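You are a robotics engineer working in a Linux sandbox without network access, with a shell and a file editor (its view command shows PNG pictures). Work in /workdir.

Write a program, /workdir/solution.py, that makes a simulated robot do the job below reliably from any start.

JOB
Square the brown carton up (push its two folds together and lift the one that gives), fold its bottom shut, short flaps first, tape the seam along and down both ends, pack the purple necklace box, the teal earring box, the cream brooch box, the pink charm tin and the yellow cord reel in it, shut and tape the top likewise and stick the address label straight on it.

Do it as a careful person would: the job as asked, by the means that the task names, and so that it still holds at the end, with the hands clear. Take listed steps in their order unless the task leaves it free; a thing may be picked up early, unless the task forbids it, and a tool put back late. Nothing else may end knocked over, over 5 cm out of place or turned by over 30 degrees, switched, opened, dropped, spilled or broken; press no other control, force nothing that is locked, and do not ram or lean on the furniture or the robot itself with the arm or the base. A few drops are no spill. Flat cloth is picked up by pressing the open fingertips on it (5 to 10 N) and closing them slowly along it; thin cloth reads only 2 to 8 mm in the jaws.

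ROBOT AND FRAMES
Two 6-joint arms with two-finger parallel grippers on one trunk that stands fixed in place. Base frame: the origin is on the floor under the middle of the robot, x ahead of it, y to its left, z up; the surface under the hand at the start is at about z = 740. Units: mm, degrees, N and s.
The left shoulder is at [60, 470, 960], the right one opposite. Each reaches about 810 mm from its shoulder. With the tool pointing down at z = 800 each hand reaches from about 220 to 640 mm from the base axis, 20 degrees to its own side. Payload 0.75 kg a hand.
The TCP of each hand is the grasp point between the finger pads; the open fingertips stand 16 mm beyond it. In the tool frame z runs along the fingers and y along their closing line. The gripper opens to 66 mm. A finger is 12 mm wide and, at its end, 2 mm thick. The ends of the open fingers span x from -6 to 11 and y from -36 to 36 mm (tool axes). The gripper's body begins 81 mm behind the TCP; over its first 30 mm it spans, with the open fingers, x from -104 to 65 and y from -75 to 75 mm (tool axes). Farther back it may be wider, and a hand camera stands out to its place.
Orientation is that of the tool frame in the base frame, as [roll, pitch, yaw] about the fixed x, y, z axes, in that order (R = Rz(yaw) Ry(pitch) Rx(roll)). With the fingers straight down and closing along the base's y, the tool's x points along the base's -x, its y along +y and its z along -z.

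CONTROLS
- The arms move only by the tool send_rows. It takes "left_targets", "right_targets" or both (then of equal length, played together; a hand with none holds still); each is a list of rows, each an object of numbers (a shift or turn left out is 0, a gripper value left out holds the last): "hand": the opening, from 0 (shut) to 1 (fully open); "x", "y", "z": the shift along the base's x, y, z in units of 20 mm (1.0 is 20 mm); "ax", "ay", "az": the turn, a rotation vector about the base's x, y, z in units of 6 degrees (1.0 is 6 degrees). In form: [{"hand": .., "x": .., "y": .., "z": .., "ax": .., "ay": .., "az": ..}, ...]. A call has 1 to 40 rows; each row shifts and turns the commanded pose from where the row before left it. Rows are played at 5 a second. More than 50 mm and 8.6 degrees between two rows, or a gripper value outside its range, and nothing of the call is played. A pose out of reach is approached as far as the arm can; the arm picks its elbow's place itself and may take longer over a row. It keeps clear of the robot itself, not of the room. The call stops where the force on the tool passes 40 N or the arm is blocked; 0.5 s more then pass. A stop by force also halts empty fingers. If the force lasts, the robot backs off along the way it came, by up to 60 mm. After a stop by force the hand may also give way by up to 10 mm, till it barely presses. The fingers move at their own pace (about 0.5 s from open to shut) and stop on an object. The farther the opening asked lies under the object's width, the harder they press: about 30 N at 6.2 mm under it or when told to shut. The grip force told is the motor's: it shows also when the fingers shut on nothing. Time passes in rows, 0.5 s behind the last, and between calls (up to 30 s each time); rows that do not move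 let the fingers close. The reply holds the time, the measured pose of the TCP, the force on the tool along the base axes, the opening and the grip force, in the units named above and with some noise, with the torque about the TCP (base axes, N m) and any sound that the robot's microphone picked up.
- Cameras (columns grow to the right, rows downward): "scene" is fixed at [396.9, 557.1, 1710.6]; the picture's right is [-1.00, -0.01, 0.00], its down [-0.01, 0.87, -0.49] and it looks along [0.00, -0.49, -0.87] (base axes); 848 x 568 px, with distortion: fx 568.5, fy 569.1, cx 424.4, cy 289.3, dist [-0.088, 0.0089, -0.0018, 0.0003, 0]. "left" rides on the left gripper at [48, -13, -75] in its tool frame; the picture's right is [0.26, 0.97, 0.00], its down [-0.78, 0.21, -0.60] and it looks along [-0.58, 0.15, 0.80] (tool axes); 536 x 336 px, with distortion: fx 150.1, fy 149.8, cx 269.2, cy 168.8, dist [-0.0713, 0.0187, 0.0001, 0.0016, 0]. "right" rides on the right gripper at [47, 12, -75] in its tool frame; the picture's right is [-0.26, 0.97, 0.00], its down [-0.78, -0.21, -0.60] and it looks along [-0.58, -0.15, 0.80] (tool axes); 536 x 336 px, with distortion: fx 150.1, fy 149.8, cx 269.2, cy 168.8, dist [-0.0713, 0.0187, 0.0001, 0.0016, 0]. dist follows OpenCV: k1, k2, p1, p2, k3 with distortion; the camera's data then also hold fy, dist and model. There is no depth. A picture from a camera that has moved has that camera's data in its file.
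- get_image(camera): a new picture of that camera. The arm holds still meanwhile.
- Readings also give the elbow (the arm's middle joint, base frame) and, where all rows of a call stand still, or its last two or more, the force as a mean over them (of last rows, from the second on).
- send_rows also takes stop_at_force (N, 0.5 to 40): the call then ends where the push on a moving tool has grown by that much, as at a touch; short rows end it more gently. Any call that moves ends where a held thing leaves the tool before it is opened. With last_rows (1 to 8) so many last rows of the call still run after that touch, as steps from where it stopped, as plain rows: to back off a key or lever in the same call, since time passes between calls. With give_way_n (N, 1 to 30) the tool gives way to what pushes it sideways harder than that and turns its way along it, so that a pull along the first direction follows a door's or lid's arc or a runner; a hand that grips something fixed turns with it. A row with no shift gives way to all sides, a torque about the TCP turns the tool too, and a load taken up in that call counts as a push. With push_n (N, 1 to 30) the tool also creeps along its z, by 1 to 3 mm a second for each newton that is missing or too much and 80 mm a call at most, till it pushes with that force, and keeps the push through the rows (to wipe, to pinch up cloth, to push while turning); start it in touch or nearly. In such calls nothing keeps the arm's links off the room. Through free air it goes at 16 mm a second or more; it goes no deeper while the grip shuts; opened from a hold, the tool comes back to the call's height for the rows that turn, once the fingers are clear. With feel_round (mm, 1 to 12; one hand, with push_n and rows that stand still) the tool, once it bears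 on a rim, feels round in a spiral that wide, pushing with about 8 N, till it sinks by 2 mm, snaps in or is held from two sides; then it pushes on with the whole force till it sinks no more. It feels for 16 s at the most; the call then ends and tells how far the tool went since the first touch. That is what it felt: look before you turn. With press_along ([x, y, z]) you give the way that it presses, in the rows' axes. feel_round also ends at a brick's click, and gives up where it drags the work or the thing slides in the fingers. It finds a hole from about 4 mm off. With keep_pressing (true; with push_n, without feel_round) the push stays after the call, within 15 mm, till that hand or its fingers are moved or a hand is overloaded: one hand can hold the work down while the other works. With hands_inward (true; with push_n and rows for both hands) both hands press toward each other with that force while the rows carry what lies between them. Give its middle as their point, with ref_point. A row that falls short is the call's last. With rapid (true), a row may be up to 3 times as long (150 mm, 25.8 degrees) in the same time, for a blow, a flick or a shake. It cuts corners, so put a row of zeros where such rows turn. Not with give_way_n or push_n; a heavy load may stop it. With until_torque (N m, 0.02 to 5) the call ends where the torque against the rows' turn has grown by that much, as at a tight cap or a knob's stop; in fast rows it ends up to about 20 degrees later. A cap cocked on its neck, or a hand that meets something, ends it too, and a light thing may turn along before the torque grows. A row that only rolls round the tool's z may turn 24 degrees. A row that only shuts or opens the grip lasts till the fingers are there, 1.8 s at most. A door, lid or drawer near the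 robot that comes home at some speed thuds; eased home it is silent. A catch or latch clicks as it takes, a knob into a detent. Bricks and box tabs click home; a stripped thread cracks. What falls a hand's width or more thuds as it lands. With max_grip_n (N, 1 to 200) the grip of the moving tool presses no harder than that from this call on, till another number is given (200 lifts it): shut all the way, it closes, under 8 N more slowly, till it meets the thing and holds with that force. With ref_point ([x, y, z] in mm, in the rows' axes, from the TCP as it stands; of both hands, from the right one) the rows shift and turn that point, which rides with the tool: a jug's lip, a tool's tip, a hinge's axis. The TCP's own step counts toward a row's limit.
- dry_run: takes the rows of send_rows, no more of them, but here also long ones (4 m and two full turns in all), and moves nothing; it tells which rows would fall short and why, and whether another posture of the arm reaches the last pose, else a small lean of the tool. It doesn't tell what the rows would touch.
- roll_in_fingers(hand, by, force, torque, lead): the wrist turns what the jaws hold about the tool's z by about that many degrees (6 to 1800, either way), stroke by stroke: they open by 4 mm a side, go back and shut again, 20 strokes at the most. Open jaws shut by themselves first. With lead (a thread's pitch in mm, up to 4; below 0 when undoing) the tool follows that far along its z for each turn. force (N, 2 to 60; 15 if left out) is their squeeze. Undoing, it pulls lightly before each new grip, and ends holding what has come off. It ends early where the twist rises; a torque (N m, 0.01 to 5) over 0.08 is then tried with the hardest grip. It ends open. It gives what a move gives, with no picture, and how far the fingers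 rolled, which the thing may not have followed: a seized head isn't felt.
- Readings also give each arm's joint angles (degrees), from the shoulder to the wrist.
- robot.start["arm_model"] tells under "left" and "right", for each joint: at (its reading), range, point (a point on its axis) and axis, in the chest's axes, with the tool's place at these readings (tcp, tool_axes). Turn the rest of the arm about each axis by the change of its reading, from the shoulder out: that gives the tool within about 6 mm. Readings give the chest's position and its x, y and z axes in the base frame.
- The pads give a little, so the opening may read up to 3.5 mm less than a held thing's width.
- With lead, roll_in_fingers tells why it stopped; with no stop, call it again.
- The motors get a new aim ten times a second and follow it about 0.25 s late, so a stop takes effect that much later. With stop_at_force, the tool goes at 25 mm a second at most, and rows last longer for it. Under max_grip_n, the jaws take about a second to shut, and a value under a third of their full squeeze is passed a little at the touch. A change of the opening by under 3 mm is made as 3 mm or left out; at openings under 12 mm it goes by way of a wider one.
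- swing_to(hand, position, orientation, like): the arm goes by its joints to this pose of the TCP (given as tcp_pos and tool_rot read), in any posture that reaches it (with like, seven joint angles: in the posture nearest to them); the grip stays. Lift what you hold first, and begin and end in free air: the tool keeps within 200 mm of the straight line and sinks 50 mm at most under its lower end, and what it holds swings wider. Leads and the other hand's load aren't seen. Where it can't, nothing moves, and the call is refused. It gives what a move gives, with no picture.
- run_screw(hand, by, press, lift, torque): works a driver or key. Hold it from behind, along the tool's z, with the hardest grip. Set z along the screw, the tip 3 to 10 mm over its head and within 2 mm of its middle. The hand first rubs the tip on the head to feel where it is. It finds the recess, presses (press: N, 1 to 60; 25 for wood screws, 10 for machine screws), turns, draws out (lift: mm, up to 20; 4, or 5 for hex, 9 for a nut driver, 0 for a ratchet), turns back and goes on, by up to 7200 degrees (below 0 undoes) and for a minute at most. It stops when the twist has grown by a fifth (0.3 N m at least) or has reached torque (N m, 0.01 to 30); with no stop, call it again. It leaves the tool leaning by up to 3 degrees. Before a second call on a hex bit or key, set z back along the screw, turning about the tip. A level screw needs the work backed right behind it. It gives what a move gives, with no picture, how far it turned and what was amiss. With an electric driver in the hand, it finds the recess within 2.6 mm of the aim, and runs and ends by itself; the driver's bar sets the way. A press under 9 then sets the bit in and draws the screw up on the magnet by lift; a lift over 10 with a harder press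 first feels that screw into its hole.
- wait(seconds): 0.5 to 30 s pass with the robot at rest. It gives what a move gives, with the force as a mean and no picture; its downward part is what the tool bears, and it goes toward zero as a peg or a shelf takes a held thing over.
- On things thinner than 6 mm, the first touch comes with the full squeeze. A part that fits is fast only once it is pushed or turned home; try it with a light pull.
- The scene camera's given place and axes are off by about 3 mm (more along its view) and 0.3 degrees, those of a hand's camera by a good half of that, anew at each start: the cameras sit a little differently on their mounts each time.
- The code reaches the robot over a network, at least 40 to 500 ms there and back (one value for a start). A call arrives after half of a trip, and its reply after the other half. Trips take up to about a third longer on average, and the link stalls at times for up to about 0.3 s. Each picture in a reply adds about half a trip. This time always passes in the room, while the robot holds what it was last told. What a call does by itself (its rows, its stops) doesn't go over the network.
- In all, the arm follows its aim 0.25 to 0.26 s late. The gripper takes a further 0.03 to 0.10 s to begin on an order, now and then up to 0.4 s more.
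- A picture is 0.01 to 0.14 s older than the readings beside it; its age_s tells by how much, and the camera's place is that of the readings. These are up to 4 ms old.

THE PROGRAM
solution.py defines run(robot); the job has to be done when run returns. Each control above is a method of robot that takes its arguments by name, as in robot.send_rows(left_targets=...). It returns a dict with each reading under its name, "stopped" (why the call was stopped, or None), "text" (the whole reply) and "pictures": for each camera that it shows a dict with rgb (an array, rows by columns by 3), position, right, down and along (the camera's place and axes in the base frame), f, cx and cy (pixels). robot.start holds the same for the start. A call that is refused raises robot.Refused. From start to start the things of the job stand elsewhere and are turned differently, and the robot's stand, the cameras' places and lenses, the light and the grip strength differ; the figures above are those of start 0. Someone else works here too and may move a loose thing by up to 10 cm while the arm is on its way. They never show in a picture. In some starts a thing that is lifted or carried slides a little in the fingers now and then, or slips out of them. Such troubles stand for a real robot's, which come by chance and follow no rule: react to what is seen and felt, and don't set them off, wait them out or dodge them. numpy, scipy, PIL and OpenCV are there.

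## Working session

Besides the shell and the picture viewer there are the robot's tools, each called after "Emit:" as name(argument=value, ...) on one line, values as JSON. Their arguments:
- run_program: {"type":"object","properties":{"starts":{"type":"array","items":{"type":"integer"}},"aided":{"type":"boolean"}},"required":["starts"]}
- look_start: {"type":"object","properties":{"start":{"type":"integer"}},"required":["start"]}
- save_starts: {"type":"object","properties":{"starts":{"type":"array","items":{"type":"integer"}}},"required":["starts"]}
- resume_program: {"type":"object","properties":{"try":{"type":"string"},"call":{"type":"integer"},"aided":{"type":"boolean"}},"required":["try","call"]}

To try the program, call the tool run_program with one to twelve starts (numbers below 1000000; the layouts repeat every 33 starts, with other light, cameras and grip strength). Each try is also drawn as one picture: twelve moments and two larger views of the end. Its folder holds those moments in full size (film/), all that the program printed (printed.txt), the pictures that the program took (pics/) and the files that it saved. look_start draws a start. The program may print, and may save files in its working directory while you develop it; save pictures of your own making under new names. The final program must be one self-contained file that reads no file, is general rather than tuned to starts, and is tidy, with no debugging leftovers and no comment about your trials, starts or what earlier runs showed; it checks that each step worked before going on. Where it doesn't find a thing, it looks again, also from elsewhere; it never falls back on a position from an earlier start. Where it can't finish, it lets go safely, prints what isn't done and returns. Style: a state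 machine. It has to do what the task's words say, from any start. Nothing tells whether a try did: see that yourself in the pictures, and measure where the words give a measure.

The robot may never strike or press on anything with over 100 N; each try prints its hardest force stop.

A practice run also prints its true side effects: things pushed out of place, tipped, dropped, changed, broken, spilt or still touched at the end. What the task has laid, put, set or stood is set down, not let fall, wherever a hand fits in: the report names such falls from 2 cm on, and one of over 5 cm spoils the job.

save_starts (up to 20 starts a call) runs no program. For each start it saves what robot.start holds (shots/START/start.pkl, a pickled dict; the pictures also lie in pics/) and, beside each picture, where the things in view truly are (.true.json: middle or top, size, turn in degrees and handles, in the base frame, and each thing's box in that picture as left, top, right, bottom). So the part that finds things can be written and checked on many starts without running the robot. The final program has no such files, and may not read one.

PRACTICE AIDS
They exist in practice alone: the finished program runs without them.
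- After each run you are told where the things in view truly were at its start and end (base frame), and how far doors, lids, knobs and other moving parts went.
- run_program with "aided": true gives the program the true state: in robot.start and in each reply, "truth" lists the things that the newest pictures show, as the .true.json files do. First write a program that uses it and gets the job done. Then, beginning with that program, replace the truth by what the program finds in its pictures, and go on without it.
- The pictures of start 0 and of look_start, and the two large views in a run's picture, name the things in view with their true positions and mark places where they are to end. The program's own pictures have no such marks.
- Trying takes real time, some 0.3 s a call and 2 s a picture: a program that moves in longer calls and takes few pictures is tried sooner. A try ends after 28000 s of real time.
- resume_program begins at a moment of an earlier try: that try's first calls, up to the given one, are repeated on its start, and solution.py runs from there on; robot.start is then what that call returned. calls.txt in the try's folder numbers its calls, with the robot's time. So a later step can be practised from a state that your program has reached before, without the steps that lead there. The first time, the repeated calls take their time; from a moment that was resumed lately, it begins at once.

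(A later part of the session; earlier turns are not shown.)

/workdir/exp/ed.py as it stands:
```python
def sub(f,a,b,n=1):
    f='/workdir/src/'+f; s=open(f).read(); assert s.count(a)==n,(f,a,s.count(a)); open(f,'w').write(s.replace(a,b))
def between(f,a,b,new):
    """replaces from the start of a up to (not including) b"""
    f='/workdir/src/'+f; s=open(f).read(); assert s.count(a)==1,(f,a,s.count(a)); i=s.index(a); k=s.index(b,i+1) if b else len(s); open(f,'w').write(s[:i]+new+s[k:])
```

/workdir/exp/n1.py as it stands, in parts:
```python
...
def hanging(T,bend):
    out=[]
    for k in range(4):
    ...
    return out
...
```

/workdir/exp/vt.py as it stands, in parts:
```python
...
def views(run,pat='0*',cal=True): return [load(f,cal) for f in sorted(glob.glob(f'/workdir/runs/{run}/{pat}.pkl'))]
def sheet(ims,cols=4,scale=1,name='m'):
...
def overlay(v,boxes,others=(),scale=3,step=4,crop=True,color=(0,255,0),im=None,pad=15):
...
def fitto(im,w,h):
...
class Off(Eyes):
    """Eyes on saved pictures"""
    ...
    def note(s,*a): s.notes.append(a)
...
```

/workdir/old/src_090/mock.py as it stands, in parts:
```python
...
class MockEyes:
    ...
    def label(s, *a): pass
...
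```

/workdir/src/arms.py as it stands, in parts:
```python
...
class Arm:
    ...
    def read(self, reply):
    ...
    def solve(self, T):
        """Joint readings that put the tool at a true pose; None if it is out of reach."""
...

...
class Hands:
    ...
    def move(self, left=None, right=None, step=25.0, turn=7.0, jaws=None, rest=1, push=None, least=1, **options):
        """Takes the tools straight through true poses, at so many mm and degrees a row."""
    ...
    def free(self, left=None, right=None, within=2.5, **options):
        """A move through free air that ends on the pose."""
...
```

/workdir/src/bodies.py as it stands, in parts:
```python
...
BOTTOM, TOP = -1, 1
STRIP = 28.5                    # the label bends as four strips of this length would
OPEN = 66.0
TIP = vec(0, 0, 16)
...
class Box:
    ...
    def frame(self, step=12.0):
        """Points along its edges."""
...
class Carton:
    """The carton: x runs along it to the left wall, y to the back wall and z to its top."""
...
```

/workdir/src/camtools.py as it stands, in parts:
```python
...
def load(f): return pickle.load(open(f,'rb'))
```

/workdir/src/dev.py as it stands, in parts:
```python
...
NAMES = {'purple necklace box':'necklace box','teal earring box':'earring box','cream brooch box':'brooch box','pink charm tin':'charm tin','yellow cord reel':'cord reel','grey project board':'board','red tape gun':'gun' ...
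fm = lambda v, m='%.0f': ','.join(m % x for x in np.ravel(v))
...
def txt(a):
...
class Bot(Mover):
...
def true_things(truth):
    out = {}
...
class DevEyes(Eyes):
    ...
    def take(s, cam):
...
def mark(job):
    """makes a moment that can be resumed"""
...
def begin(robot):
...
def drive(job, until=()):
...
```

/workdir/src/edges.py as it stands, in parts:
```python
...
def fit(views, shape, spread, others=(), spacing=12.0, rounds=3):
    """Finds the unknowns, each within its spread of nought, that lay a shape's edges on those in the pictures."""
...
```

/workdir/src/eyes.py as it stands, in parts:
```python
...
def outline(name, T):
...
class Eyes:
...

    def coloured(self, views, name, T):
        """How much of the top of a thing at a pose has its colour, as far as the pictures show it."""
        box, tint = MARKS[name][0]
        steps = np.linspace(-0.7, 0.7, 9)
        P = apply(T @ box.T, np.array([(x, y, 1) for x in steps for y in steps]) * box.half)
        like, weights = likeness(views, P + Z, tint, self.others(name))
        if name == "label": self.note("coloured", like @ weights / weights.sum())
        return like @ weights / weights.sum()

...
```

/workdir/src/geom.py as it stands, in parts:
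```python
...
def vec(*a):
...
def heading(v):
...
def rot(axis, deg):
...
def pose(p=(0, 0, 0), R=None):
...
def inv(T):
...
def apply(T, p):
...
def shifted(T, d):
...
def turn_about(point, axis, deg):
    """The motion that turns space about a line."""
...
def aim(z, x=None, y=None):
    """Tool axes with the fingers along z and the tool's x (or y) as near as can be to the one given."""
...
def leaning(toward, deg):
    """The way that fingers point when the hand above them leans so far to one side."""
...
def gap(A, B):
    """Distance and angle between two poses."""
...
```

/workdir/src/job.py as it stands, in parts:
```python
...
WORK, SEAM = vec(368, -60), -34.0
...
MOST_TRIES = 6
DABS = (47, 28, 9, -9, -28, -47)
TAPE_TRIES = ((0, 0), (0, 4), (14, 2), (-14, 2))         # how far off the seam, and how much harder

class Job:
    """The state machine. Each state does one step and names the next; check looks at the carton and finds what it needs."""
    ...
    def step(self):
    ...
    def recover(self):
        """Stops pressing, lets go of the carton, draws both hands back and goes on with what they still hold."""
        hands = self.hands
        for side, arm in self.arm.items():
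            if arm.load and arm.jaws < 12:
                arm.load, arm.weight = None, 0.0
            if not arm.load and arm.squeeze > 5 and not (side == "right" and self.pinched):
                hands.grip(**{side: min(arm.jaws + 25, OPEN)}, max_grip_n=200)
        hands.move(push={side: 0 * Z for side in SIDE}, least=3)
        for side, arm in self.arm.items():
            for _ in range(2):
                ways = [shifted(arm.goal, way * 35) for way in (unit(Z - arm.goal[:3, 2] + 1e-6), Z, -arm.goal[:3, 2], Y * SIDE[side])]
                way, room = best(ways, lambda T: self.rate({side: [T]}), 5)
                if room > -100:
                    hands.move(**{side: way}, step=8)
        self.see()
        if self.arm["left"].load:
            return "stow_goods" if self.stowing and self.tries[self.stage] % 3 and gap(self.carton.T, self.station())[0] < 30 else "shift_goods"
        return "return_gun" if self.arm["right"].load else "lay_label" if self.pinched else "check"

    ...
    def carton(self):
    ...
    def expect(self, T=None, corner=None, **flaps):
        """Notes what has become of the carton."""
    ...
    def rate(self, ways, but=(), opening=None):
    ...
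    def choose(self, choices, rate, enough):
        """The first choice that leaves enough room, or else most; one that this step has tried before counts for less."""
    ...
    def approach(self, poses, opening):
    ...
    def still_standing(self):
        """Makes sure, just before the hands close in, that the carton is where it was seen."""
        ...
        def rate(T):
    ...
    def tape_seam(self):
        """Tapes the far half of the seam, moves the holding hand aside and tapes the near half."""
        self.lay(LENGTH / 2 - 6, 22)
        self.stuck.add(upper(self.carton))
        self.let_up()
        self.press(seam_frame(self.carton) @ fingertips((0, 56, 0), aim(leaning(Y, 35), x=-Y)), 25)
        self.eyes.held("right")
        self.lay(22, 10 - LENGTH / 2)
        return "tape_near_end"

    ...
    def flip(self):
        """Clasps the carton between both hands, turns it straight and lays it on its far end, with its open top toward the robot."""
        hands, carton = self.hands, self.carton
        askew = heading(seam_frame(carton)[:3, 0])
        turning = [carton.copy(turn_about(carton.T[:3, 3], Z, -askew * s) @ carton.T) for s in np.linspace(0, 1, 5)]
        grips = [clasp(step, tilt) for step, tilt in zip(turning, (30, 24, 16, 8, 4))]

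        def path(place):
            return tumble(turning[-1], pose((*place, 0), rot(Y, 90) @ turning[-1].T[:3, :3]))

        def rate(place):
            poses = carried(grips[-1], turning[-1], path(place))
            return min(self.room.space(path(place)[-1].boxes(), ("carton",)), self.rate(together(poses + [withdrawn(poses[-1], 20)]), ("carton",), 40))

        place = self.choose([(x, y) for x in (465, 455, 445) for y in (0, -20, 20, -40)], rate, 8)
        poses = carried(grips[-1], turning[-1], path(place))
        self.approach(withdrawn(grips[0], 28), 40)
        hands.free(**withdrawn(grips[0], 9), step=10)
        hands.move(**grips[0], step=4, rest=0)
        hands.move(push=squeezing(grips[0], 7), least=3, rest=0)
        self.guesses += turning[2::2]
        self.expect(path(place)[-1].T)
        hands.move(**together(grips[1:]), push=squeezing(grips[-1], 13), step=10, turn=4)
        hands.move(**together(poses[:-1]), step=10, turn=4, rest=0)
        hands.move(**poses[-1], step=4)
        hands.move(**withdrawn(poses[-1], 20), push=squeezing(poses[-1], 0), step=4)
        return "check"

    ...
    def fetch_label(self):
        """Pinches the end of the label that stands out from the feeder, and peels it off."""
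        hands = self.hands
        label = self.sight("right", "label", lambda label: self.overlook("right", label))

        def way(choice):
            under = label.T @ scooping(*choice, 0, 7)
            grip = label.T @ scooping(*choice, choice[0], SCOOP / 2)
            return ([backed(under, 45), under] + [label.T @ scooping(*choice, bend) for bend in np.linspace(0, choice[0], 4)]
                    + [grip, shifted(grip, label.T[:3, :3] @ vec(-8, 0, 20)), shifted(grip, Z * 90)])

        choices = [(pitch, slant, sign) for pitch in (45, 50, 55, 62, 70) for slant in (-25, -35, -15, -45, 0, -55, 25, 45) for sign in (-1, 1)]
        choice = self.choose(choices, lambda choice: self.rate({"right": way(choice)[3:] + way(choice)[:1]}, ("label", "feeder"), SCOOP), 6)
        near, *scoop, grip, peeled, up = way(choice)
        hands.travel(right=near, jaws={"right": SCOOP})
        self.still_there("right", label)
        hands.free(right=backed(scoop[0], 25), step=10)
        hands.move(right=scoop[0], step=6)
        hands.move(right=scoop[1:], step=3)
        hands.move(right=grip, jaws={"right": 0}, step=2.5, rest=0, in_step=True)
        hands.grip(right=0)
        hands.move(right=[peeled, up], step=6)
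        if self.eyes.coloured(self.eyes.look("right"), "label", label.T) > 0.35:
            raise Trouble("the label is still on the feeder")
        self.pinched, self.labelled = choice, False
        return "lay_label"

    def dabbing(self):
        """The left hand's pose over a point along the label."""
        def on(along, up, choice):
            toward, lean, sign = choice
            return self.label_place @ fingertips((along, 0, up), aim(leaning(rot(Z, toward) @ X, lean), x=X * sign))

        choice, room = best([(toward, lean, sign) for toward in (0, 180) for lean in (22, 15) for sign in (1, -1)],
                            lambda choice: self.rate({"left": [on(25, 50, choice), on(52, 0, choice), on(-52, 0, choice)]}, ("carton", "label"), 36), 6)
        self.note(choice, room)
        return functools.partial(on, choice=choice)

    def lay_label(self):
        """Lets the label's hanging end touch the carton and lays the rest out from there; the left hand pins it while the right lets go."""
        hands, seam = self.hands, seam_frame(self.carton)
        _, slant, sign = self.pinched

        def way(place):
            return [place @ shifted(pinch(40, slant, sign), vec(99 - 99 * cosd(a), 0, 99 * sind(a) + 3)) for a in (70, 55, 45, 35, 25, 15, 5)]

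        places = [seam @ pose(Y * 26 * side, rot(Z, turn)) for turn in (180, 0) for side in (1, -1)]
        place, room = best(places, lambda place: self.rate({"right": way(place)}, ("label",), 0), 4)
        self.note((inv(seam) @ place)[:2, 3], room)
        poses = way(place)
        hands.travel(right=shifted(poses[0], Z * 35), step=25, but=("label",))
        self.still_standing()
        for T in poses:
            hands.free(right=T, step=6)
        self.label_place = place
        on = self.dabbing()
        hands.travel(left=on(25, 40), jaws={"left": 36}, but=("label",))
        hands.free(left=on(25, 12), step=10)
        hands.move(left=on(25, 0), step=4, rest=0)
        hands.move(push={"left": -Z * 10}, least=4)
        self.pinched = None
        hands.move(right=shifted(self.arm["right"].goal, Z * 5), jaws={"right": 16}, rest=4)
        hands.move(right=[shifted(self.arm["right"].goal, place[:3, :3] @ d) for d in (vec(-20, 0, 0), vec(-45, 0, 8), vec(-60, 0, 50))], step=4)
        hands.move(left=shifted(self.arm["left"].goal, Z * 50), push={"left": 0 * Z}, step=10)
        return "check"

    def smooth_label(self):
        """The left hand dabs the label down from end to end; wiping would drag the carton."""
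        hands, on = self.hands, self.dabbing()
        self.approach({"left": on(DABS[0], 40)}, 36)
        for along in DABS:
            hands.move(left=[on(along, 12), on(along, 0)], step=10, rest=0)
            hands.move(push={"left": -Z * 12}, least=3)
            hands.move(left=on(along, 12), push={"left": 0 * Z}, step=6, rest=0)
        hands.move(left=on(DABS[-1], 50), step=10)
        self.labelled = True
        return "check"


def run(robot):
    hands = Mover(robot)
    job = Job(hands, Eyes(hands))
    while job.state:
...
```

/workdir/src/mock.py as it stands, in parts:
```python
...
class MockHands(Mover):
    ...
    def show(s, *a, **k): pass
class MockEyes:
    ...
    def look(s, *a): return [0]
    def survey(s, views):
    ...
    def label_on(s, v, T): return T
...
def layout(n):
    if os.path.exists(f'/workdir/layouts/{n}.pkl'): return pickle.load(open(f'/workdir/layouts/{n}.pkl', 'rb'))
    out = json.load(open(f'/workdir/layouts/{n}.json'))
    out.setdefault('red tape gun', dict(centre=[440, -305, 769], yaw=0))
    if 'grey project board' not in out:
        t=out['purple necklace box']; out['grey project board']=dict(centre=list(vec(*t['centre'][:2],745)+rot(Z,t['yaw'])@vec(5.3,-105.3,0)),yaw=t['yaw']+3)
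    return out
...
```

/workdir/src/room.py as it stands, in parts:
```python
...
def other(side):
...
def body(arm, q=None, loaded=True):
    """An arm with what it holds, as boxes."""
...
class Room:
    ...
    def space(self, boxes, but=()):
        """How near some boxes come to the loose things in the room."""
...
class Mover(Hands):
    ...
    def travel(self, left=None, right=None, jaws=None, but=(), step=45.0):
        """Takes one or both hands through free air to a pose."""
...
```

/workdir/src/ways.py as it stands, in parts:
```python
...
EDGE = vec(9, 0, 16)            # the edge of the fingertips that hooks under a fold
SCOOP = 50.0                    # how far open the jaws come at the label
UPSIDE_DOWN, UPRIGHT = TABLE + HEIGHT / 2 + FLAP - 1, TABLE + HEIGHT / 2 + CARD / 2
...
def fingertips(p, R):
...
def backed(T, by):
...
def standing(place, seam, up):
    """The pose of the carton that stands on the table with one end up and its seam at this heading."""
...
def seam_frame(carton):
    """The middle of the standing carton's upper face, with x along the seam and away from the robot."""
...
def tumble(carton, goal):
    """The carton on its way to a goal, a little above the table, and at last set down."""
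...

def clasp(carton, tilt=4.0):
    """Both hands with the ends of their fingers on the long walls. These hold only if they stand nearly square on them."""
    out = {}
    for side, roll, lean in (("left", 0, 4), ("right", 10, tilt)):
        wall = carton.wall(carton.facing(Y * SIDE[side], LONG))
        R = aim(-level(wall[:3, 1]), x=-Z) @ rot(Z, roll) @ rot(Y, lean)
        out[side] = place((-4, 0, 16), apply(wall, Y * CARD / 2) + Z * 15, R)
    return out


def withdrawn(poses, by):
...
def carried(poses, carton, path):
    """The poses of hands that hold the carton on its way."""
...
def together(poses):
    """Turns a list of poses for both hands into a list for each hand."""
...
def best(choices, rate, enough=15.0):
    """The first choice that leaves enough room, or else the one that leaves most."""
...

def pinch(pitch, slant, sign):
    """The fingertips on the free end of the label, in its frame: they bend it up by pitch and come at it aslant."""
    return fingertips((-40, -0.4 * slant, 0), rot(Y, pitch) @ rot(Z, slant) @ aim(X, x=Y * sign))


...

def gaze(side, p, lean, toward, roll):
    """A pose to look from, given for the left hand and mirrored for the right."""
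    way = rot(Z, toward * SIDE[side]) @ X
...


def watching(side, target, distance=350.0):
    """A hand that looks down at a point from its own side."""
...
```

View /workdir/v/m.png

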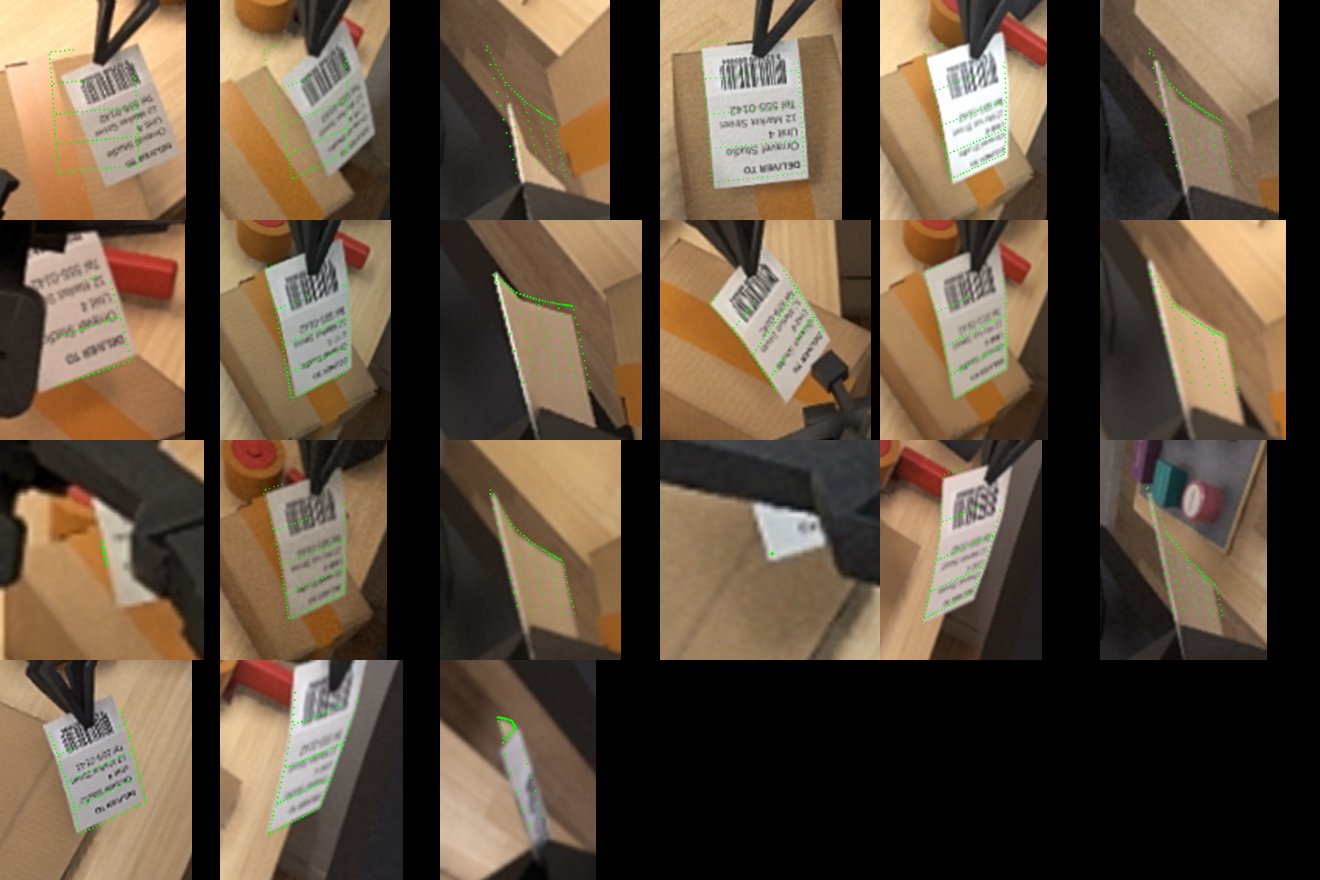

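```bash
cd /workdir/src; cat > /tmp/e2.py <<'E'
from ed import *
sub('ways.py','''SCOOP = 50.0  ''','''PINCH = vec(-40, 0, 0)          # where the label is held
SCOOP = 50.0  ''')
sub('ways.py','''    return fingertips((-40, -0.4 * slant, 0), rot(Y, pitch)''','''    return fingertips(PINCH - Y * 0.4 * slant, rot(Y, pitch)''')
sub('eyes.py','''    def coloured(self''','''    def hanging(self, views, T, droop):
        """The pose of the label's pinched end, which may have turned and slid from this one; None if no label is seen there."""
        top, found = 0.08, None
        for turn in (0, 20, -20, 40, -40):
            def placed(x, bent=True):
                return T @ pose(PINCH + (x[0], x[1], 0), rot(Z, turn + x[2]) @ rot(Y, (droop + x[3]) * bent)) @ pose(-PINCH)

            seen = fit(views, lambda x: outline("label", placed(x)), (8, 8, 12, 8), (), 8, 4)
            score = (seen.share + 0.1) * self.coloured(views, "label", placed(seen.x))
            if score > top:
                top, found = score, placed(seen.x, False)
        self.note("hanging", found is not None and np.r_[apply(inv(T) @ found, PINCH)[:2] - PINCH[:2], heading((inv(T) @ found)[:3, 0])], top)
        return found

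    def coloured(self''')
sub('eyes.py','''        if name == "label": self.note("coloured", like @ weights / weights.sum())
''','')
E
PYTHONPATH=../exp python3 /tmp/e2.py; cd ../exp; cat > n2.py <<'E'
from vt import *
G=[('093_start8','072[56]*'),('093_start7','080[01]*'),('093_start9','074[45]*'),('092_start0','081[12]*'),('092_start3','087[56]*'),('096_start2','007[45]*'),('096_start5','007[45]*')]
for run,pat in G:
    vs=views(run,pat); e=Off(vs); a=e.arm['right']
    c=[(abs((a.at@inv(pinch(0,s,g)))[2,1])-(a.at@inv(pinch(0,s,g)))[2,2],s,g) for s in (-25,-35,-15,-45,0,-55,25,45) for g in (1,-1)]
    _,s,g=min(c); T=a.at@inv(pinch(0,s,g))
    t=time.time(); e.hanging(vs,T,12); e.hanging(vs[1:],T,12); e.hanging(vs,T@pose(Y*130),12);e.hanging(vs,T@pose(-Y*130),12); print(run,*[(txt(n[1]),round(n[2],2)) for n in e.notes],'%.1f'%(time.time()-t))
E
python3 n2.py
```

```text
093_start8 ('8.8,11.7,18.7', 0.15) ('8.5,12.2,18.8', 0.12) ('False', 0.08) ('False', 0.08) 0.6
093_start7 ('4.1,1.4,0.6', 0.44) ('4.8,1.7,0.7', 0.43) ('False', 0.08) ('False', 0.08) 0.6
093_start9 ('-1.4,1.7,2.2', 0.3) ('-1.8,1.1,2.8', 0.28) ('False', 0.08) ('False', 0.08) 0.6
092_start0 ('-1.1,1.2,-0.4', 0.3) ('-1.0,1.0,-0.7', 0.27) ('False', 0.08) ('False', 0.08) 0.6
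092_start3 ('1.8,1.9,0.3', 0.25) ('1.8,1.9,0.3', 0.25) ('False', 0.08) ('False', 0.08) 0.5
096_start2 ('4.5,4.7,-4.4', 0.27) ('4.3,4.5,-4.0', 0.26) ('False', 0.08) ('False', 0.08) 0.5
096_start5 ('-4.0,-2.6,-0.6', 0.27) ('-2.1,2.6,-2.0', 0.21) ('False', 0.08) ('False', 0.08) 0.6
```

```bash
cd /workdir/src; cat > /tmp/e2.py <<'E'
from ed import *
sub('eyes.py','''(8, 8, 12, 8), (), 8, 4)
            score = (seen.share + 0.1) * self.coloured(views, "label"''','''(16, 24, 12, 8), (), 8, 5)
            score = (seen.share + 0.1) * self.coloured(views, "label"''')
E
PYTHONPATH=../exp python3 /tmp/e2.py; cd ../exp; cat >> n2.py <<'E'
vs=views(*G[0]); e=Off(vs); T=e.hanging(vs,e.arm['right'].at@inv(pinch(0,-25,-1)),12)
sheet([fitto(overlay(v,outline('label',T@turn_about(PINCH,Y,12)),pad=25),500,400) for v in vs],2)
E
python3 n2.py
```

```text
093_start8 ('8.9,12.1,18.4', 0.15) ('8.7,13.0,18.3', 0.12) ('False', 0.08) ('False', 0.08) 0.8
093_start7 ('4.2,1.3,0.6', 0.44) ('4.9,1.8,0.6', 0.43) ('False', 0.08) ('False', 0.08) 0.8
093_start9 ('-1.4,1.8,2.1', 0.29) ('-1.8,1.2,2.8', 0.28) ('False', 0.08) ('False', 0.08) 0.7
092_start0 ('-1.1,1.2,-0.4', 0.3) ('-1.0,0.9,-0.6', 0.27) ('False', 0.08) ('False', 0.08) 0.8
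092_start3 ('1.8,1.9,0.3', 0.25) ('1.7,1.8,0.5', 0.25) ('False', 0.08) ('False', 0.08) 0.6
096_start2 ('4.8,5.8,-5.0', 0.27) ('4.7,5.6,-4.7', 0.27) ('False', 0.08) ('False', 0.08) 0.6
096_start5 ('-4.2,-2.5,-0.7', 0.27) ('-1.9,1.6,-0.7', 0.22) ('False', 0.08) ('False', 0.08) 0.8
```

View /workdir/v/m.png

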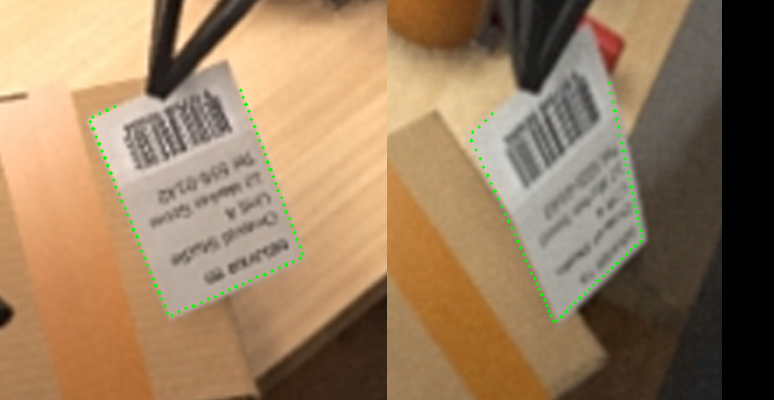

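```bash
cd /workdir/src; cat > /tmp/e3.py <<'E'
from ed import *
sub('bodies.py','''STRIP = 28.5                    # the label bends as four strips of this length would
''','')
sub('ways.py','PINCH = vec(-40, 0, 0) ','PINCH = vec(-34, 0, 0) ')
between('ways.py','def pinch(','def gaze(','''def pinch(slant, sign):
    """The fingertips on the free end of the flat label, in its frame; they come at it aslant."""
    return fingertips(PINCH - Y * 0.4 * slant, rot(Z, slant) @ aim(X, x=Y * sign))


def scooping(pitch, slant, sign, bend, out=0.0):
    """The open hand with its lower finger under the label's free end, which it has bent up so far."""
    end = vec(-19, 0, 0) - rot(Y, bend) @ X * 38
    return pose(end, rot(Y, pitch)) @ shifted(pinch(slant, sign), (51 + 6 * bend / pitch, 0, SCOOP / 2 - out))


def laying(angle):
    """The label's pinched end, seen at this angle from where its other end is to lie."""
    return place(PINCH, vec(57, 0, 3) + rot(Y, angle) @ (PINCH - X * 57), rot(Y, 40))


''')
sub('eyes.py','top, found = 0.08, None\n        for turn','top, found = 0.05, None\n        for turn')
sub('job.py','self.pinched, self.labelled = choice, False','self.pinched, self.labelled = inv(pinch(*choice[1:])), False')
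sub('job.py','(side == "right" and self.pinched)','(side == "right" and self.pinched is not None)')
sub('job.py','"lay_label" if self.pinched else "check"','"check" if self.pinched is None else "lay_label"')
between('job.py','    def lay_label(self):','    def smooth_label','''    def label_turned(self, droop):
        """Measures how the label sits between the fingers, and tells by how much it has turned there."""
        arm, before = self.arm["right"], self.pinched
        if (T := self.eyes.hanging(self.eyes.look("scene", "left"), arm.at @ before, droop)) is not None:
            self.pinched = inv(arm.at) @ T
        return gap(before, self.pinched)[1]

    def lay_label(self):
        """Lets the label's hanging end touch the carton, straight along the seam, and lowers the rest."""
        hands, seam = self.hands, seam_frame(self.carton)

        def way(place):
            return [place @ T @ inv(self.pinched) for T in (shifted(laying(70), Z * 40), *map(laying, (70, 55, 40, 24)))]

        places = [seam @ pose(Y * 26 * side, rot(Z, turn)) for turn in (180, 0) for side in (1, -1)]
        place, room = best(places, lambda place: self.rate({"right": way(place)}, ("label",), 0), 4)
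        self.note((inv(seam) @ place)[:2, 3], room)
        hands.travel(right=way(place)[0], step=25, but=("label",))
        self.still_standing()
        patient = self.tries[self.stage] < 4
        if self.label_turned(12) > 8 and patient:
            return "lay_label"
        poses = way(place)
        for T in poses[1:]:
            hands.free(right=T, step=6)
        if self.label_turned(-14) > 5 and patient:
            hands.move(right=poses[::-1], step=8)
            return "lay_label"
        self.label_place = place
        return "pin_label"

    def pin_label(self):
        """The left hand pins the label's far end down while the right lets go."""
        hands, arm, on = self.hands, self.arm["right"], self.dabbing()
        hands.travel(left=on(33, 55), jaws={"left": 36}, but=("label",))
        hands.free(left=on(33, 22), step=10)
        hands.move(left=on(33, 0), step=4, rest=0)
        self.pinched = None
        hands.move(push={"left": -Z * 14}, least=4)
        hands.move(right=shifted(arm.goal, Z * 3), jaws={"right": 16}, rest=4)
        hands.move(right=[shifted(arm.goal, self.label_place[:3, :3] @ by) for by in ((-20, 0, 3), (-45, 0, 10), (-55, 0, 40))], step=4)
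        hands.move(left=shifted(self.arm["left"].goal, Z * 50), push={"left": 0 * Z}, step=10)
        return "check"

''')
sub('job.py','[on(25, 50, choice), on(52','[on(33, 55, choice), on(52')
sub('mock.py','    def coloured(s','    def hanging(s, *a): return None\n    def coloured(s')
sub('job.py','''fingertips((0, 56, 0), aim(leaning(Y, 35), x=-Y))''','''fingertips((0, 56, 0), aim(leaning(Y, 37), x=-Y))''')
E
PYTHONPATH=../exp python3 /tmp/e3.py; (time python3 mock.py "range(0,33,2)" finish > /tmp/m0.txt 2>&1) 2>/dev/null & time python3 mock.py "range(1,33,2)" finish > /tmp/m1.txt 2>&1; wait; cat /tmp/m0.txt /tmp/m1.txt | wc -l;  cat /tmp/m0.txt /tmp/m1.txt | grep -E "TROUBLE|LOOP|Error|: -[0-9]" | cut -c1-150 | head -70
```

```text
102
4 flip {'earring box l': -5, 'brooch box l': -4} 
4 stand_upright {'ease l': 2, 'platform l': -2} 
4 stow_goods {'ease l': -2} 
4 stow_goods {'ease l': -2} 
8 survey {'ease r': -1} 
10 survey {'ease r': -6} 
16 shift_goods {'board l': -2} 
18 fetch_gun {'label r': 0, 'feeder r': -20} 
18 return_gun {'label r': 3, 'feeder r': -20} 
18 fetch_gun {'label r': 1, 'feeder r': -18} 
18 return_gun {'label r': 4, 'feeder r': -15} 
18 pin_label {'arms': -15} 
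20 smooth_label TROUBLE the left hand cannot reach [ 387. -104.  890.]
KeyError: 'brown carton'
5 smooth_label TROUBLE the left hand cannot reach [ 387. -104.  890.]
27 make_room {'gun r': -6} 
27 square {'charm tin l': -7, 'board l': -5, 'ease r': -1} 
27 flip {'charm tin l': -9, 'gun r': 1} 
29 flip {'necklace box l': -2, 'gun r': 3} 
31 pin_label {'arms': -15} 
real	7m18.047s
user	13m1.023s
sys	0m1.609s
```

```bash
cat /tmp/m0.txt /tmp/m1.txt | cut -c1-130 | grep -v survey; ls /workdir/layouts
```

```text
0 smooth_label {'ease l': 2} 
2 square {'board l': 8, 'gun r': 5} 
2 fetch_label {'platform r': 5} 
2 smooth_label {'ease l': 2} 
4 square {'board l': 7, 'earring box l': 4, 'brooch box l': 7} 
4 flip {'earring box l': -5, 'brooch box l': -4} 
4 stand_upright {'ease l': 2, 'platform l': -2} 
4 stow_goods {'ease l': -2} 
4 stow_goods {'ease l': 2} 
4 stow_goods {'ease l': -2} 
4 smooth_label {'ease l': 2} 
6 fetch_label {'platform r': 0} 
6 smooth_label {'ease l': 2} 
8 smooth_label {'ease l': 2} 
10 smooth_label {'ease l': 2} 
12 fetch_gun {'label r': 1, 'feeder r': 1} 
12 return_gun {'label r': 4, 'feeder r': 2} 
12 fetch_gun {'label r': 6} 
12 return_gun {'label r': 7} 
12 smooth_label {'ease l': 2} 
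14 square {'charm tin l': 7, 'gun r': 3} 
14 fetch_gun {'feeder r': 6} 
14 return_gun {'feeder r': 6} 
14 smooth_label {'ease l': 2} 
16 take_goods {'board l': 2} 
16 shift_goods {'board l': -2} 
16 take_goods {'board l': 1} 
16 smooth_label {'ease l': 2} 
18 fetch_gun {'label r': 0, 'feeder r': -20} 
18 return_gun {'label r': 3, 'feeder r': -20} 
18 fetch_gun {'label r': 1, 'feeder r': -18} 
18 return_gun {'label r': 4, 'feeder r': -15} 
18 fetch_label {'platform r': 0} 
18 pin_label {'arms': -15} 
18 check {'arms': 1} 
20 take_goods {'board l': 2} 
20 smooth_label TROUBLE the left hand cannot reach [ 387. -104.  890.]
22 smooth_label {'ease l': 2} 
24 flip {'necklace box l': 6, 'gun r': 2} 
24 check {'gun r': 7} 
24 smooth_label {'ease l': 2} 
Traceback (most recent call last):
  File "/workdir/src/mock.py", line 62, in <module>
    for n in eval(sys.argv[1]): mock(n, sys.argv[2].split(',') if len(sys.argv) > 2 else ('finish',), len(sys.argv) > 3)
                                ~~~~^^^^^^^^^^^^^^^^^^^^^^^^^^^^^^^^^^^^^^^^^^^^^^^^^^^^^^^^^^^^^^^^^^^^^^^^^^^^^^^^^^^^
  File "/workdir/src/mock.py", line 54, in mock
    try: job.state = getattr(job, st)()
                     ~~~~~~~~~~~~~~~~^^
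  File "/workdir/src/dev.py", line 55, in carton_true
    t = truth['brown carton']; A = rot(Z, t['yaw'] + 180) @ X; guess = Carton(pose(t['centre'], np.column_stack([A, Z, np.cross(A,
        ~~~~~^^^^^^^^^^^^^^^^
KeyError: 'brown carton'
1 smooth_label {'ease l': 2} 
3 square {'board l': 0, 'necklace box l': 5} 
3 smooth_label {'ease l': 2} 
5 square {'gun r': 6} 
5 take_goods {'board l': 5} 
5 fetch_label {'platform r': 6} 
5 smooth_label TROUBLE the left hand cannot reach [ 387. -104.  890.]
7 smooth_label {'ease l': 2} 
9 take_goods {'board l': 6} 
9 fetch_label {'self r': 8, 'arms': 8} 
9 smooth_label {'ease l': 2} 
11 smooth_label {'ease l': 2} 
13 fetch_gun {'ease r': 1} 
13 return_gun {'ease r': 1, 'jump r': 7} 
13 take_goods {'board l': 0} 
13 shift_goods {'board l': 0} 
13 take_goods {'board l': 2} 
13 fetch_gun {'ease r': 1} 
13 return_gun {'ease r': 1, 'jump r': 7} 
13 smooth_label {'ease l': 2} 
15 smooth_label {'ease l': 2} 
17 smooth_label {'ease l': 2} 
19 smooth_label {'ease l': 2} 
21 smooth_label {'ease l': 2} 
23 take_goods {'board l': 6} 
23 smooth_label {'ease l': 2} 
25 shift_goods {'board l': 2} 
25 smooth_label {'ease l': 2} 
27 make_room {'gun r': -6} 
27 square {'charm tin l': -7, 'board l': -5, 'ease r': -1} 
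27 flip {'charm tin l': -9, 'gun r': 1} 
27 check {'charm tin l': 5} 
27 smooth_label {'ease l': 2} 
29 square {'board l': 6} 
29 flip {'necklace box l': -2, 'gun r': 3} 
29 smooth_label {'ease l': 2} 
31 fetch_label {'platform r': 4} 
31 pin_label {'arms': -15} 
31 check {'arms': 1} 
0.json
0.pkl
1.json
10.json
10.pkl
11.json
11.pkl
12.json
13.json
14.json
15.json
16.json
17.json
18.json
19.json
2.json
2.pkl
20.json
21.json
22.json
23.json
24.json
25.json
26.json
27.json
28.json
29.json
3.json
3.pkl
30.json
31.json
32.json
4.json
4.pkl
5.json
5.pkl
6.json
6.pkl
7.json
7.pkl
8.json
8.pkl
9.json
9.pkl
```

```bash
cd /workdir/src; python3 - <<'E'
from mock import *
for n in range(33):
    d=json.load(open(f'/workdir/layouts/{n}.json')); miss=[v for k,v in {**NAMES,'brown carton':'carton'}.items() if k not in d]
    L=layout(n); th=L if 'carton' in L else true_things(L)
    g=th['gun'].T; l=th['label'].T if 'label' in th else np.eye(4)
    print(n,'pkl' if 'carton' in L else miss,'gun',fm(g[:2,3]),round(heading(g[:3,0])),'label in gun',fm((inv(g)@l)[:2,3]),round(heading((inv(g)@l)[:3,0])))
E
```

```text
0 pkl gun 455,-292 -3 label in gun -36,-160 0
1 [] gun 493,-316 -1 label in gun -137,-151 -21
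2 pkl gun 459,-286 5 label in gun -138,-199 -7
3 pkl gun 480,-246 -12 label in gun -71,-195 -18
4 pkl gun 510,-357 0 label in gun -107,-149 0
5 pkl gun 460,-299 10 label in gun -155,-189 15
6 pkl gun 463,-286 8 label in gun -166,-151 -14
7 pkl gun 418,-317 -1 label in gun -47,-151 -13
8 pkl gun 489,-295 -1 label in gun -30,-166 15
9 pkl gun 471,-293 6 label in gun -64,-190 29
10 pkl gun 468,-307 1 label in gun -107,-150 0
11 pkl gun 556,-276 -5 label in gun -88,-160 5
12 ['gun'] gun 440,-305 0 label in gun -61,-122 -21
13 [] gun 431,-346 8 label in gun -68,-209 26
14 ['gun'] gun 440,-305 0 label in gun -43,-130 8
15 ['gun'] gun 440,-305 0 label in gun -35,-137 14
16 ['gun'] gun 440,-305 0 label in gun -105,-161 -18
17 ['gun'] gun 440,-305 0 label in gun -34,-181 -30
18 ['gun'] gun 440,-305 0 label in gun -112,-109 10
19 ['gun'] gun 440,-305 0 label in gun -105,-163 -22
20 ['board'] gun 435,-284 2 label in gun -49,-198 25
21 [] gun 461,-309 0 label in gun -107,-151 0
22 ['gun'] gun 440,-305 0 label in gun -93,-178 -13
23 [] gun 461,-309 0 label in gun -107,-151 0
24 ['gun'] gun 440,-305 0 label in gun -19,-218 -30
25 ['board', 'gun'] gun 440,-305 0 label in gun -76,-165 -19
26 ['gun', 'carton'] gun 440,-305 0 label in gun -30,-200 -10
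27 ['gun'] gun 440,-305 0 label in gun -30,-242 6
28 ['gun'] gun 440,-305 0 label in gun 35,-180 24
29 [] gun 457,-287 2 label in gun -49,-174 -17
30 ['board'] gun 486,-236 1 label in gun -133,-177 -28
31 ['gun'] gun 440,-305 0 label in gun -107,-149 11
32 ['gun'] gun 440,-305 0 label in gun -79,-97 -2
```

```bash
cd /workdir/src; cat > /tmp/e4.py <<'E'
from ed import *
sub('ways.py','def clasp(carton, tilt=4.0):','def clasp(carton, tilt, along):')
sub('ways.py','apply(wall, Y * CARD / 2) + Z * 15, R)','apply(wall, Y * CARD / 2) + seam_frame(carton)[:3, :3] @ (along, 0, 15), R)')
between('job.py','''        grips = [clasp(step, tilt) for''','''        self.approach(withdrawn(grips[0], 28), 40)''','''
        def plan(place, along):
            grips = [clasp(step, tilt, along) for step, tilt in zip(turning, (30, 24, 16, 8, 4))]
            path = tumble(turning[-1], pose((*place, 0), rot(Y, 90) @ turning[-1].T[:3, :3]))
            return grips, carried(grips[-1], turning[-1], path), path[-1]

        def rate(choice):
            grips, poses, laid = plan(*choice)
            poses = [withdrawn(grips[0], 28)] + grips[::2] + poses + [withdrawn(poses[-1], 20)]
            return min(self.room.space(laid.boxes(), ("carton",)), self.rate(together(poses), ("carton",), 40))

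        choices = [((x, y), along) for along in (0, -10, -18) for x in (465, 455, 445) for y in (0, -20, 20, -40)]
        grips, poses, laid = plan(*self.choose(choices, rate, 8))
''')
sub('job.py','self.expect(path(place)[-1].T)','self.expect(laid.T)')
between('job.py','    def dabbing(self):','    def label_turned','''    def dabbing(self, side, place, points, boxes=()):
        """A stance in which a hand reaches some points over the label past some boxes, and the room that it has."""
        stances = [(toward, lean, sign) for toward in (0, 45, -45, 180, 135, -135) for lean in (22, 30, 15) for sign in (1, -1)]
        boxes = self.room.boxes(("carton", "label")) + list(boxes)
        return best(stances, lambda stance: self.room.rate({side: [place @ dab(*point, *stance) for point in points]}, (), 36, boxes), 6)

''')
sub('ways.py','def gaze(','''def dab(along, up, toward, lean, sign):
    """The open fingertips over the label's middle line, in its frame."""
    way = rot(Z, toward) @ X
    return fingertips((along, 0, up), aim(leaning(way, lean), x=way * sign))


def gaze(''')
sub('job.py','''        place, room = best(places, lambda place: self.rate({"right": way(place)}, ("label",), 0), 4)
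''','''        place, room = best(places, rate, 4)
''')
sub('job.py','''        places = [seam @ pose(Y * 26 * side''','''        def rate(place):
            room = self.rate({"right": way(place)}, ("label",), 0)
            return room if room < -100 else min(room, self.dabbing("left", place, PIN, body(arm, arm.solve(way(place)[-1])))[1])

        places = [seam @ pose(Y * 26 * side''')
sub('job.py','''        hands, seam = self.hands, seam_frame(self.carton)

        def way(place):''','''        hands, arm, seam = self.hands, self.arm["right"], seam_frame(self.carton)

        def way(place):''')
between('job.py','        hands, arm, on = self.hands, self.arm["right"], self.dabbing()','        self.pinched = None\n','''        hands, arm, place = self.hands, self.arm["right"], self.label_place
        stance = self.dabbing("left", place, PIN, body(arm))[0]
        above, near, on = (place @ dab(*point, *stance) for point in PIN)
        hands.travel(left=above, jaws={"left": 36}, but=("label",))
        hands.free(left=near, step=10)
        hands.move(left=on, step=4, rest=0)
''')
sub('job.py','self.label_place[:3, :3] @ by','place[:3, :3] @ by')
between('job.py','    def smooth_label(self):','        self.labelled = True','''    def smooth_label(self):
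        """A hand dabs the label down from end to end; wiping would drag the carton."""
        hands, points = self.hands, [(along, up) for along in (DABS[0], DABS[-1]) for up in (0, 45)]
        stances = {side: self.dabbing(side, self.label_place, points, body(self.arm[other(side)])) for side in SIDE}
        side = self.choose(("left", "right"), lambda side: stances[side][1], 6)

        def on(along, up):
            return self.label_place @ dab(along, up, *stances[side][0])

        self.approach({side: on(DABS[0], 45)}, 36)
        for along in DABS:
            hands.move(**{side: [on(along, 12), on(along, 0)]}, step=10, rest=0)
            hands.move(push={side: -Z * 12}, least=3)
            hands.move(**{side: on(along, 12)}, push={side: 0 * Z}, step=6, rest=0)
        hands.move(**{side: on(DABS[-1], 45)}, step=10)
''')
sub('job.py','DABS = (47, 28, 9, -9, -28, -47)\n','PIN, DABS = ((33, 55), (33, 22), (33, 0)), (47, 28, 9, -9, -28, -47)      # along the label, and above it\n')
sub('mock.py',"    if 'grey project board' not in out:","    out.setdefault('brown carton', dict(centre=[457,46,742],yaw=-100))\n    if 'grey project board' not in out:")
E
PYTHONPATH=../exp python3 /tmp/e4.py; (NOTE=1 python3 mock.py "[4,5,6]" finish > /tmp/m0.txt 2>&1) & NOTE=1 python3 mock.py "[29,31,20]" finish > /tmp/m1.txt 2>&1; wait; cat /tmp/m0.txt /tmp/m1.txt | grep -vE "roll|pinched|^ *\{|chose [0-9]+ [0-9]|room|in \[" | cut -c1-130
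```

```text
      ((23, 0), (7, 0)) 10.7
4 square {'board l': 7, 'earring box l': 4, 'brooch box l': 7} 
      chose 51 -1.6
4 stand_upright {'ease l': 2, 'platform l': -2} 
4 stow_goods {'ease l': -2} 
4 stow_goods {'ease l': 2} 
4 stow_goods {'ease l': -2} 
      ((23, 0), (7, 90)) 8.4
      0.0,26.0 22.3
5 square {'gun r': 6} 
      bring near necklace box 0.0,0.3,-1.0 4.7 350.0,290.0,754.0 9.1
5 take_goods {'board l': 5} 
      ((23, 0), (7, 90)) 8.4
5 fetch_label {'platform r': 6} 
      0.0,-26.0 22.4
      ((15, 0), (7, 90)) 7.8
      ((23, 0), (7, 90)) 8.4
6 fetch_label {'platform r': 0} 
      0.0,26.0 22.3
      ((7, 0), (7, 0)) 16.5
29 square {'board l': 6} 
      ((23, 0), (7, 90)) 8.4
      0.0,26.0 22.3
      ((23, 0), (7, 90)) 8.4
31 fetch_label {'platform r': 4} 
      0.0,26.0 -6.2
31 pin_label {'ease l': -6, 'arms': -15} 
31 check {'ease l': 0} 
      ((7, 0), (7, 0)) 22.3
      bring near necklace box -0.1,-0.3,-0.9 9.8 440.0,470.0,754.0 5.0
20 take_goods {'board l': 2} 
      ((23, 0), (7, 90)) 8.4
      0.0,-26.0 13.2
```

```bash
cd /workdir/exp; cat > n3.py <<'E'
from vt import *
from mock import *
n=31
hands = MockHands(pickle.load(open(f'/workdir/shots/{n}/start.pkl', 'rb'))); j = Job(hands, MockEyes(hands, layout(n))); j.eyes.survey(0)
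c=Carton(standing(WORK,SEAM,TOP),90)
for k in c.flaps: c.flaps[k]=90
j.things['carton']=c; seam=seam_frame(c); arm=j.arm['right']; arm.opening=0
for sign in (-1,1):
  for slant in (-75,-65,-55,-45,-35,-25,-15,0,25,45):
    out=[]
    for turn in (180,0,90,-90):
      for side in (1,-1) if turn in (0,180) else (0,):
        place=seam@pose(Y*26*side,rot(Z,turn)); way=[place@T@pinch(slant,sign) for T in (shifted(laying(70), Z * 40), *map(laying, (70, 55, 40, 24)))]
        r=j.rate({'right':way},('label',),0)
        out.append('    -   ' if r<-100 else '%3.0f/%4.0f'%(r,j.dabbing('left',place,PIN,body(arm,arm.solve(way[-1])))[1]))
    print(sign,'%3d'%slant,*out)
E
python3 n3.py; grep -B3 "31 fetch_label" /tmp/m1.txt;  grep -B2 "6 fetch_label" /tmp/m0.txt
```

```text
-1 -75   9/  31  17/  22     -        -      7/  21     -   
-1 -65   6/  31  28/  22     -        -      8/  21     -   
-1 -55   5/  31  31/  22     -        -     11/  21     -   
-1 -45   7/  31  35/  22     -        -     25/  21     -   
-1 -35  18/  31  37/  22     -        -     37/  18     -   
-1 -25  22/  26  28/  22     -        -     26/  17     -   
-1 -15  15/  23  21/  22     -      6/  -9  12/  18     -   
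-1   0   3/  25  13/  22  10/  -6  26/ -12     -        -   
-1  25     -        -     34/  -7  36/  -7     -        -   
-1  45     -        -     11/   2  34/   2     -        -   
1 -75   9/  31  17/  22     -        -        -        -   
1 -65   6/  31  28/  22     -        -        -        -   
1 -55   5/  31  31/  22     -        -        -        -   
1 -45  11/  31  34/  22     -        -        -        -   
1 -35  23/  31  35/  22     -        -        -        -   
1 -25  31/  26  36/  22     -        -        -        -   
1 -15  24/  23  33/  22     -      2/  -9     -        -   
1   0   3/  25  23/  22   3/  -7  11/ -12  -4/  23     -   
1  25     -        -     21/  -6  26/  -7  32/  23     -   
1  45     -        -      7/   2  30/   2  25/  23     -   
      roll ((-125.0, -6, 124.0),) 13 0.0 rips 3 F 0.0
      roll ((-125.0, -46, 124.0),) 13 0.0 rips 3 F 0.0
      chose 13 6
31 fetch_label {'platform r': 4} 
      roll ((-125.0, -46, 124.0),) 13 0.0 rips 3 F 0.0
      chose 16 6
6 fetch_label {'platform r': 0} 
```

```bash
cd /workdir/src; cat > /tmp/e5.py <<'E'
from ed import *
between('job.py','        choices = [(pitch, slant, sign) for pitch in (45','        near, *scoop','''        choices = [(pitch, slant, sign) for slants in ((-25, -35, -15, -45, 0, -55), (25, 45)) for pitch in (45, 50, 55, 62, 70)
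                   for slant in slants for sign in (-1, 1)]
        choice = self.choose(choices, lambda choice: self.rate({"right": way(choice)}, ("label", "feeder"), SCOOP), 6)
''')
sub('job.py','for turn in (180, 0) for side in (1, -1)]','for side, turn in ((1, 180), (-1, 180), (0, 90), (1, 0), (-1, 0))]')
E
PYTHONPATH=../exp python3 /tmp/e5.py; cd ../exp; cat > n4.py <<'E'
from vt import *
from mock import *
for n in range(33):
    hands = MockHands(pickle.load(open(f'/workdir/shots/{n}/start.pkl', 'rb'))); j = Job(hands, MockEyes(hands, layout(n))); j.eyes.survey(0)
    c=Carton(standing(WORK,SEAM,TOP),90)
    for k in c.flaps: c.flaps[k]=90
    j.things['carton']=c; label=j.things['label']
    def way(choice):
        under = label.T @ scooping(*choice, 0, 7); grip = label.T @ scooping(*choice, choice[0], SCOOP / 2)
        return ([backed(under, 45), under] + [label.T @ scooping(*choice, bend) for bend in np.linspace(0, choice[0], 4)] + [grip, shifted(grip, label.T[:3, :3] @ vec(-8, 0, 20)), shifted(grip, Z * 90)])
    choices = [(pitch, slant, sign) for slants in ((-25, -35, -15, -45, 0, -55), (25, 45)) for pitch in (45, 50, 55, 62, 70) for slant in slants for sign in (-1, 1)]
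    ch,r=best(choices,lambda choice: j.rate({"right": way(choice)}, ("label", "feeder"), SCOOP),6)
    print(n,ch,round(r),end=' | ')
E
python3 n4.py
```

```text
0 (45, -25, -1) 26 | 1 (45, -25, -1) 30 | 2 (50, -25, -1) 11 | 3 (45, -25, -1) 44 | 4 (45, -25, -1) 16 | 5 (45, 0, 1) 8 | 6 (55, -35, -1) 6 | 7 (45, -25, -1) 26 | 8 (45, -25, -1) 19 | 9 (45, -15, -1) 17 | 10 (45, -25, -1) 16 | 11 (45, -25, -1) 33 | 12 (45, -25, -1) 25 | 13 (45, -25, -1) 12 | 14 (45, -25, -1) 18 | 15 (45, -25, -1) 14 | 16 (45, -25, -1) 13 | 17 (45, -25, -1) 32 | 18 (62, -25, -1) 6 | 19 (45, -25, -1) 18 | 20 (45, 0, -1) 7 | 21 (45, -25, -1) 13 | 22 (45, -25, -1) 17 | 23 (45, -25, -1) 13 | 24 (45, -25, -1) 40 | 25 (45, -25, -1) 28 | 26 (45, -25, -1) 25 | 27 (45, -25, -1) 11 | 28 (45, -35, -1) 20 | 29 (45, -25, -1) 34 | 30 (45, -25, -1) 41 | 31 (62, -25, -1) 8 | 32 (45, -25, -1) 19 | 
```

```bash
cd /workdir; cat > build.py <<'E'
"""Joins src/*.py into one file without the development notes."""
import re, sys, ast
out = ['''"""Squares a carton up, folds and tapes its bottom, packs five things in it, shuts and tapes its top and labels it.

Lengths are in mm, angles in degrees and forces in N; a pose is a 4 x 4 matrix in the base frame.
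"""
''']
for name in 'geom bodies arms room ways sight edges eyes job'.split():
    text = open(f'/workdir/src/{name}.py').read()
    lines = [l for l in text.split('\n') if not re.match(r'from \w+ import \*', l) and 'self.note(' not in l]
    out.append('\n'.join(lines).strip('\n') + '\n\n\n')
code = ''.join(out).rstrip('\n') + '\n'
tree = ast.parse(code)
names = [n.id for n in ast.walk(tree) if isinstance(n, ast.Name) and isinstance(n.ctx, ast.Load)]
names += [n.attr for n in ast.walk(tree) if isinstance(n, ast.Attribute) and isinstance(n.ctx, ast.Load)] + [n.value for n in ast.walk(tree) if isinstance(n, ast.Constant) and isinstance(n.value, str)]
for n in ast.walk(tree):
    if isinstance(n, (ast.FunctionDef, ast.ClassDef)) and n.name not in names and n.name not in ('run', '__init__'): print('unused', n.name)
    if isinstance(n, ast.Attribute) and isinstance(n.ctx, ast.Store) and n.attr not in names: print('unused attr', n.attr)
    if isinstance(n, ast.FunctionDef):
        used = {m.id for m in ast.walk(n) if isinstance(m, ast.Name) and isinstance(m.ctx, ast.Load)}
        made = {m.id for m in ast.walk(n) if isinstance(m, ast.Name) and isinstance(m.ctx, ast.Store)} | {a.arg for a in n.args.args}
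        if made - used - {'_', 'self'}: print('unused in', n.name, made - used - {'_', 'self'})
tops = [m.id for n in tree.body if isinstance(n, ast.Assign) for t in n.targets for m in ast.walk(t) if isinstance(m, ast.Name) and isinstance(m.ctx, ast.Store)] + [n.name for n in tree.body if hasattr(n, 'name')]
print('unused', [t for t in tops if t not in names], 'twice', {t for t in tops if tops.count(t) > 1}, len(code.split('\n')), 'lines, longest', max(map(len, code.split('\n'))))
open(sys.argv[1] if len(sys.argv) > 1 else '/workdir/solution.py', 'w').write(code)
E
python3 build.py /tmp/sol.py
cat > solution.py <<'E'
import sys; sys.path[:0]=['/workdir/src','/workdir/exp']
from vt import *
def run(robot):
    j=begin(robot); j.stuck={-1,1}; j.unseen=0; hands=j.hands; label=j.things['label']; ims=[]
    j.step(); mark(j)
    c=Carton(shifted(standing((385,-60),SEAM,TOP),Z*(752.5-TABLE-HEIGHT-CARD)),90)
    for k in c.flaps: c.flaps[k]=90
    j.things['carton']=c; Job.still_standing=lambda s: None; S=inv(seam_frame(c))@j.eyes.G
    hands.travel(left=watching('left',vec(385,-60,790)),jaws={'left':0})
    play=Bot.play
    def traced(s,*a,**k):
        r=play(s,*a,**k)
        v=j.eyes.take('left'); t=j.eyes.truth.get('address label'); ims.append(v.rgb[20:240,110:430])
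        if t: j.hands.show(f"{fm(apply(S,t['centre']))} {t['yaw']} {t['foot_top_z']}",'r')
        return r
    Bot.play=traced
    drive(j,('check',)); Bot.play=play
    hands.travel(**{s:watching(s,vec(385,-60,790)) for s in SIDE}); vs=j.eyes.look('left','right'); j.eyes.label_on(vs,j.label_place)
    sheet(ims[-10:]+[v.rgb[20:240,110:430] for v in vs],4,1.1)
E
```

```text
unused in travel {'attempt'}
unused in choose {'room'}
unused in slide {'room'}
unused in bring_near {'space'}
unused in way {'side'}
unused attr torque
unused [] twice set() 2433 lines, longest 161
```

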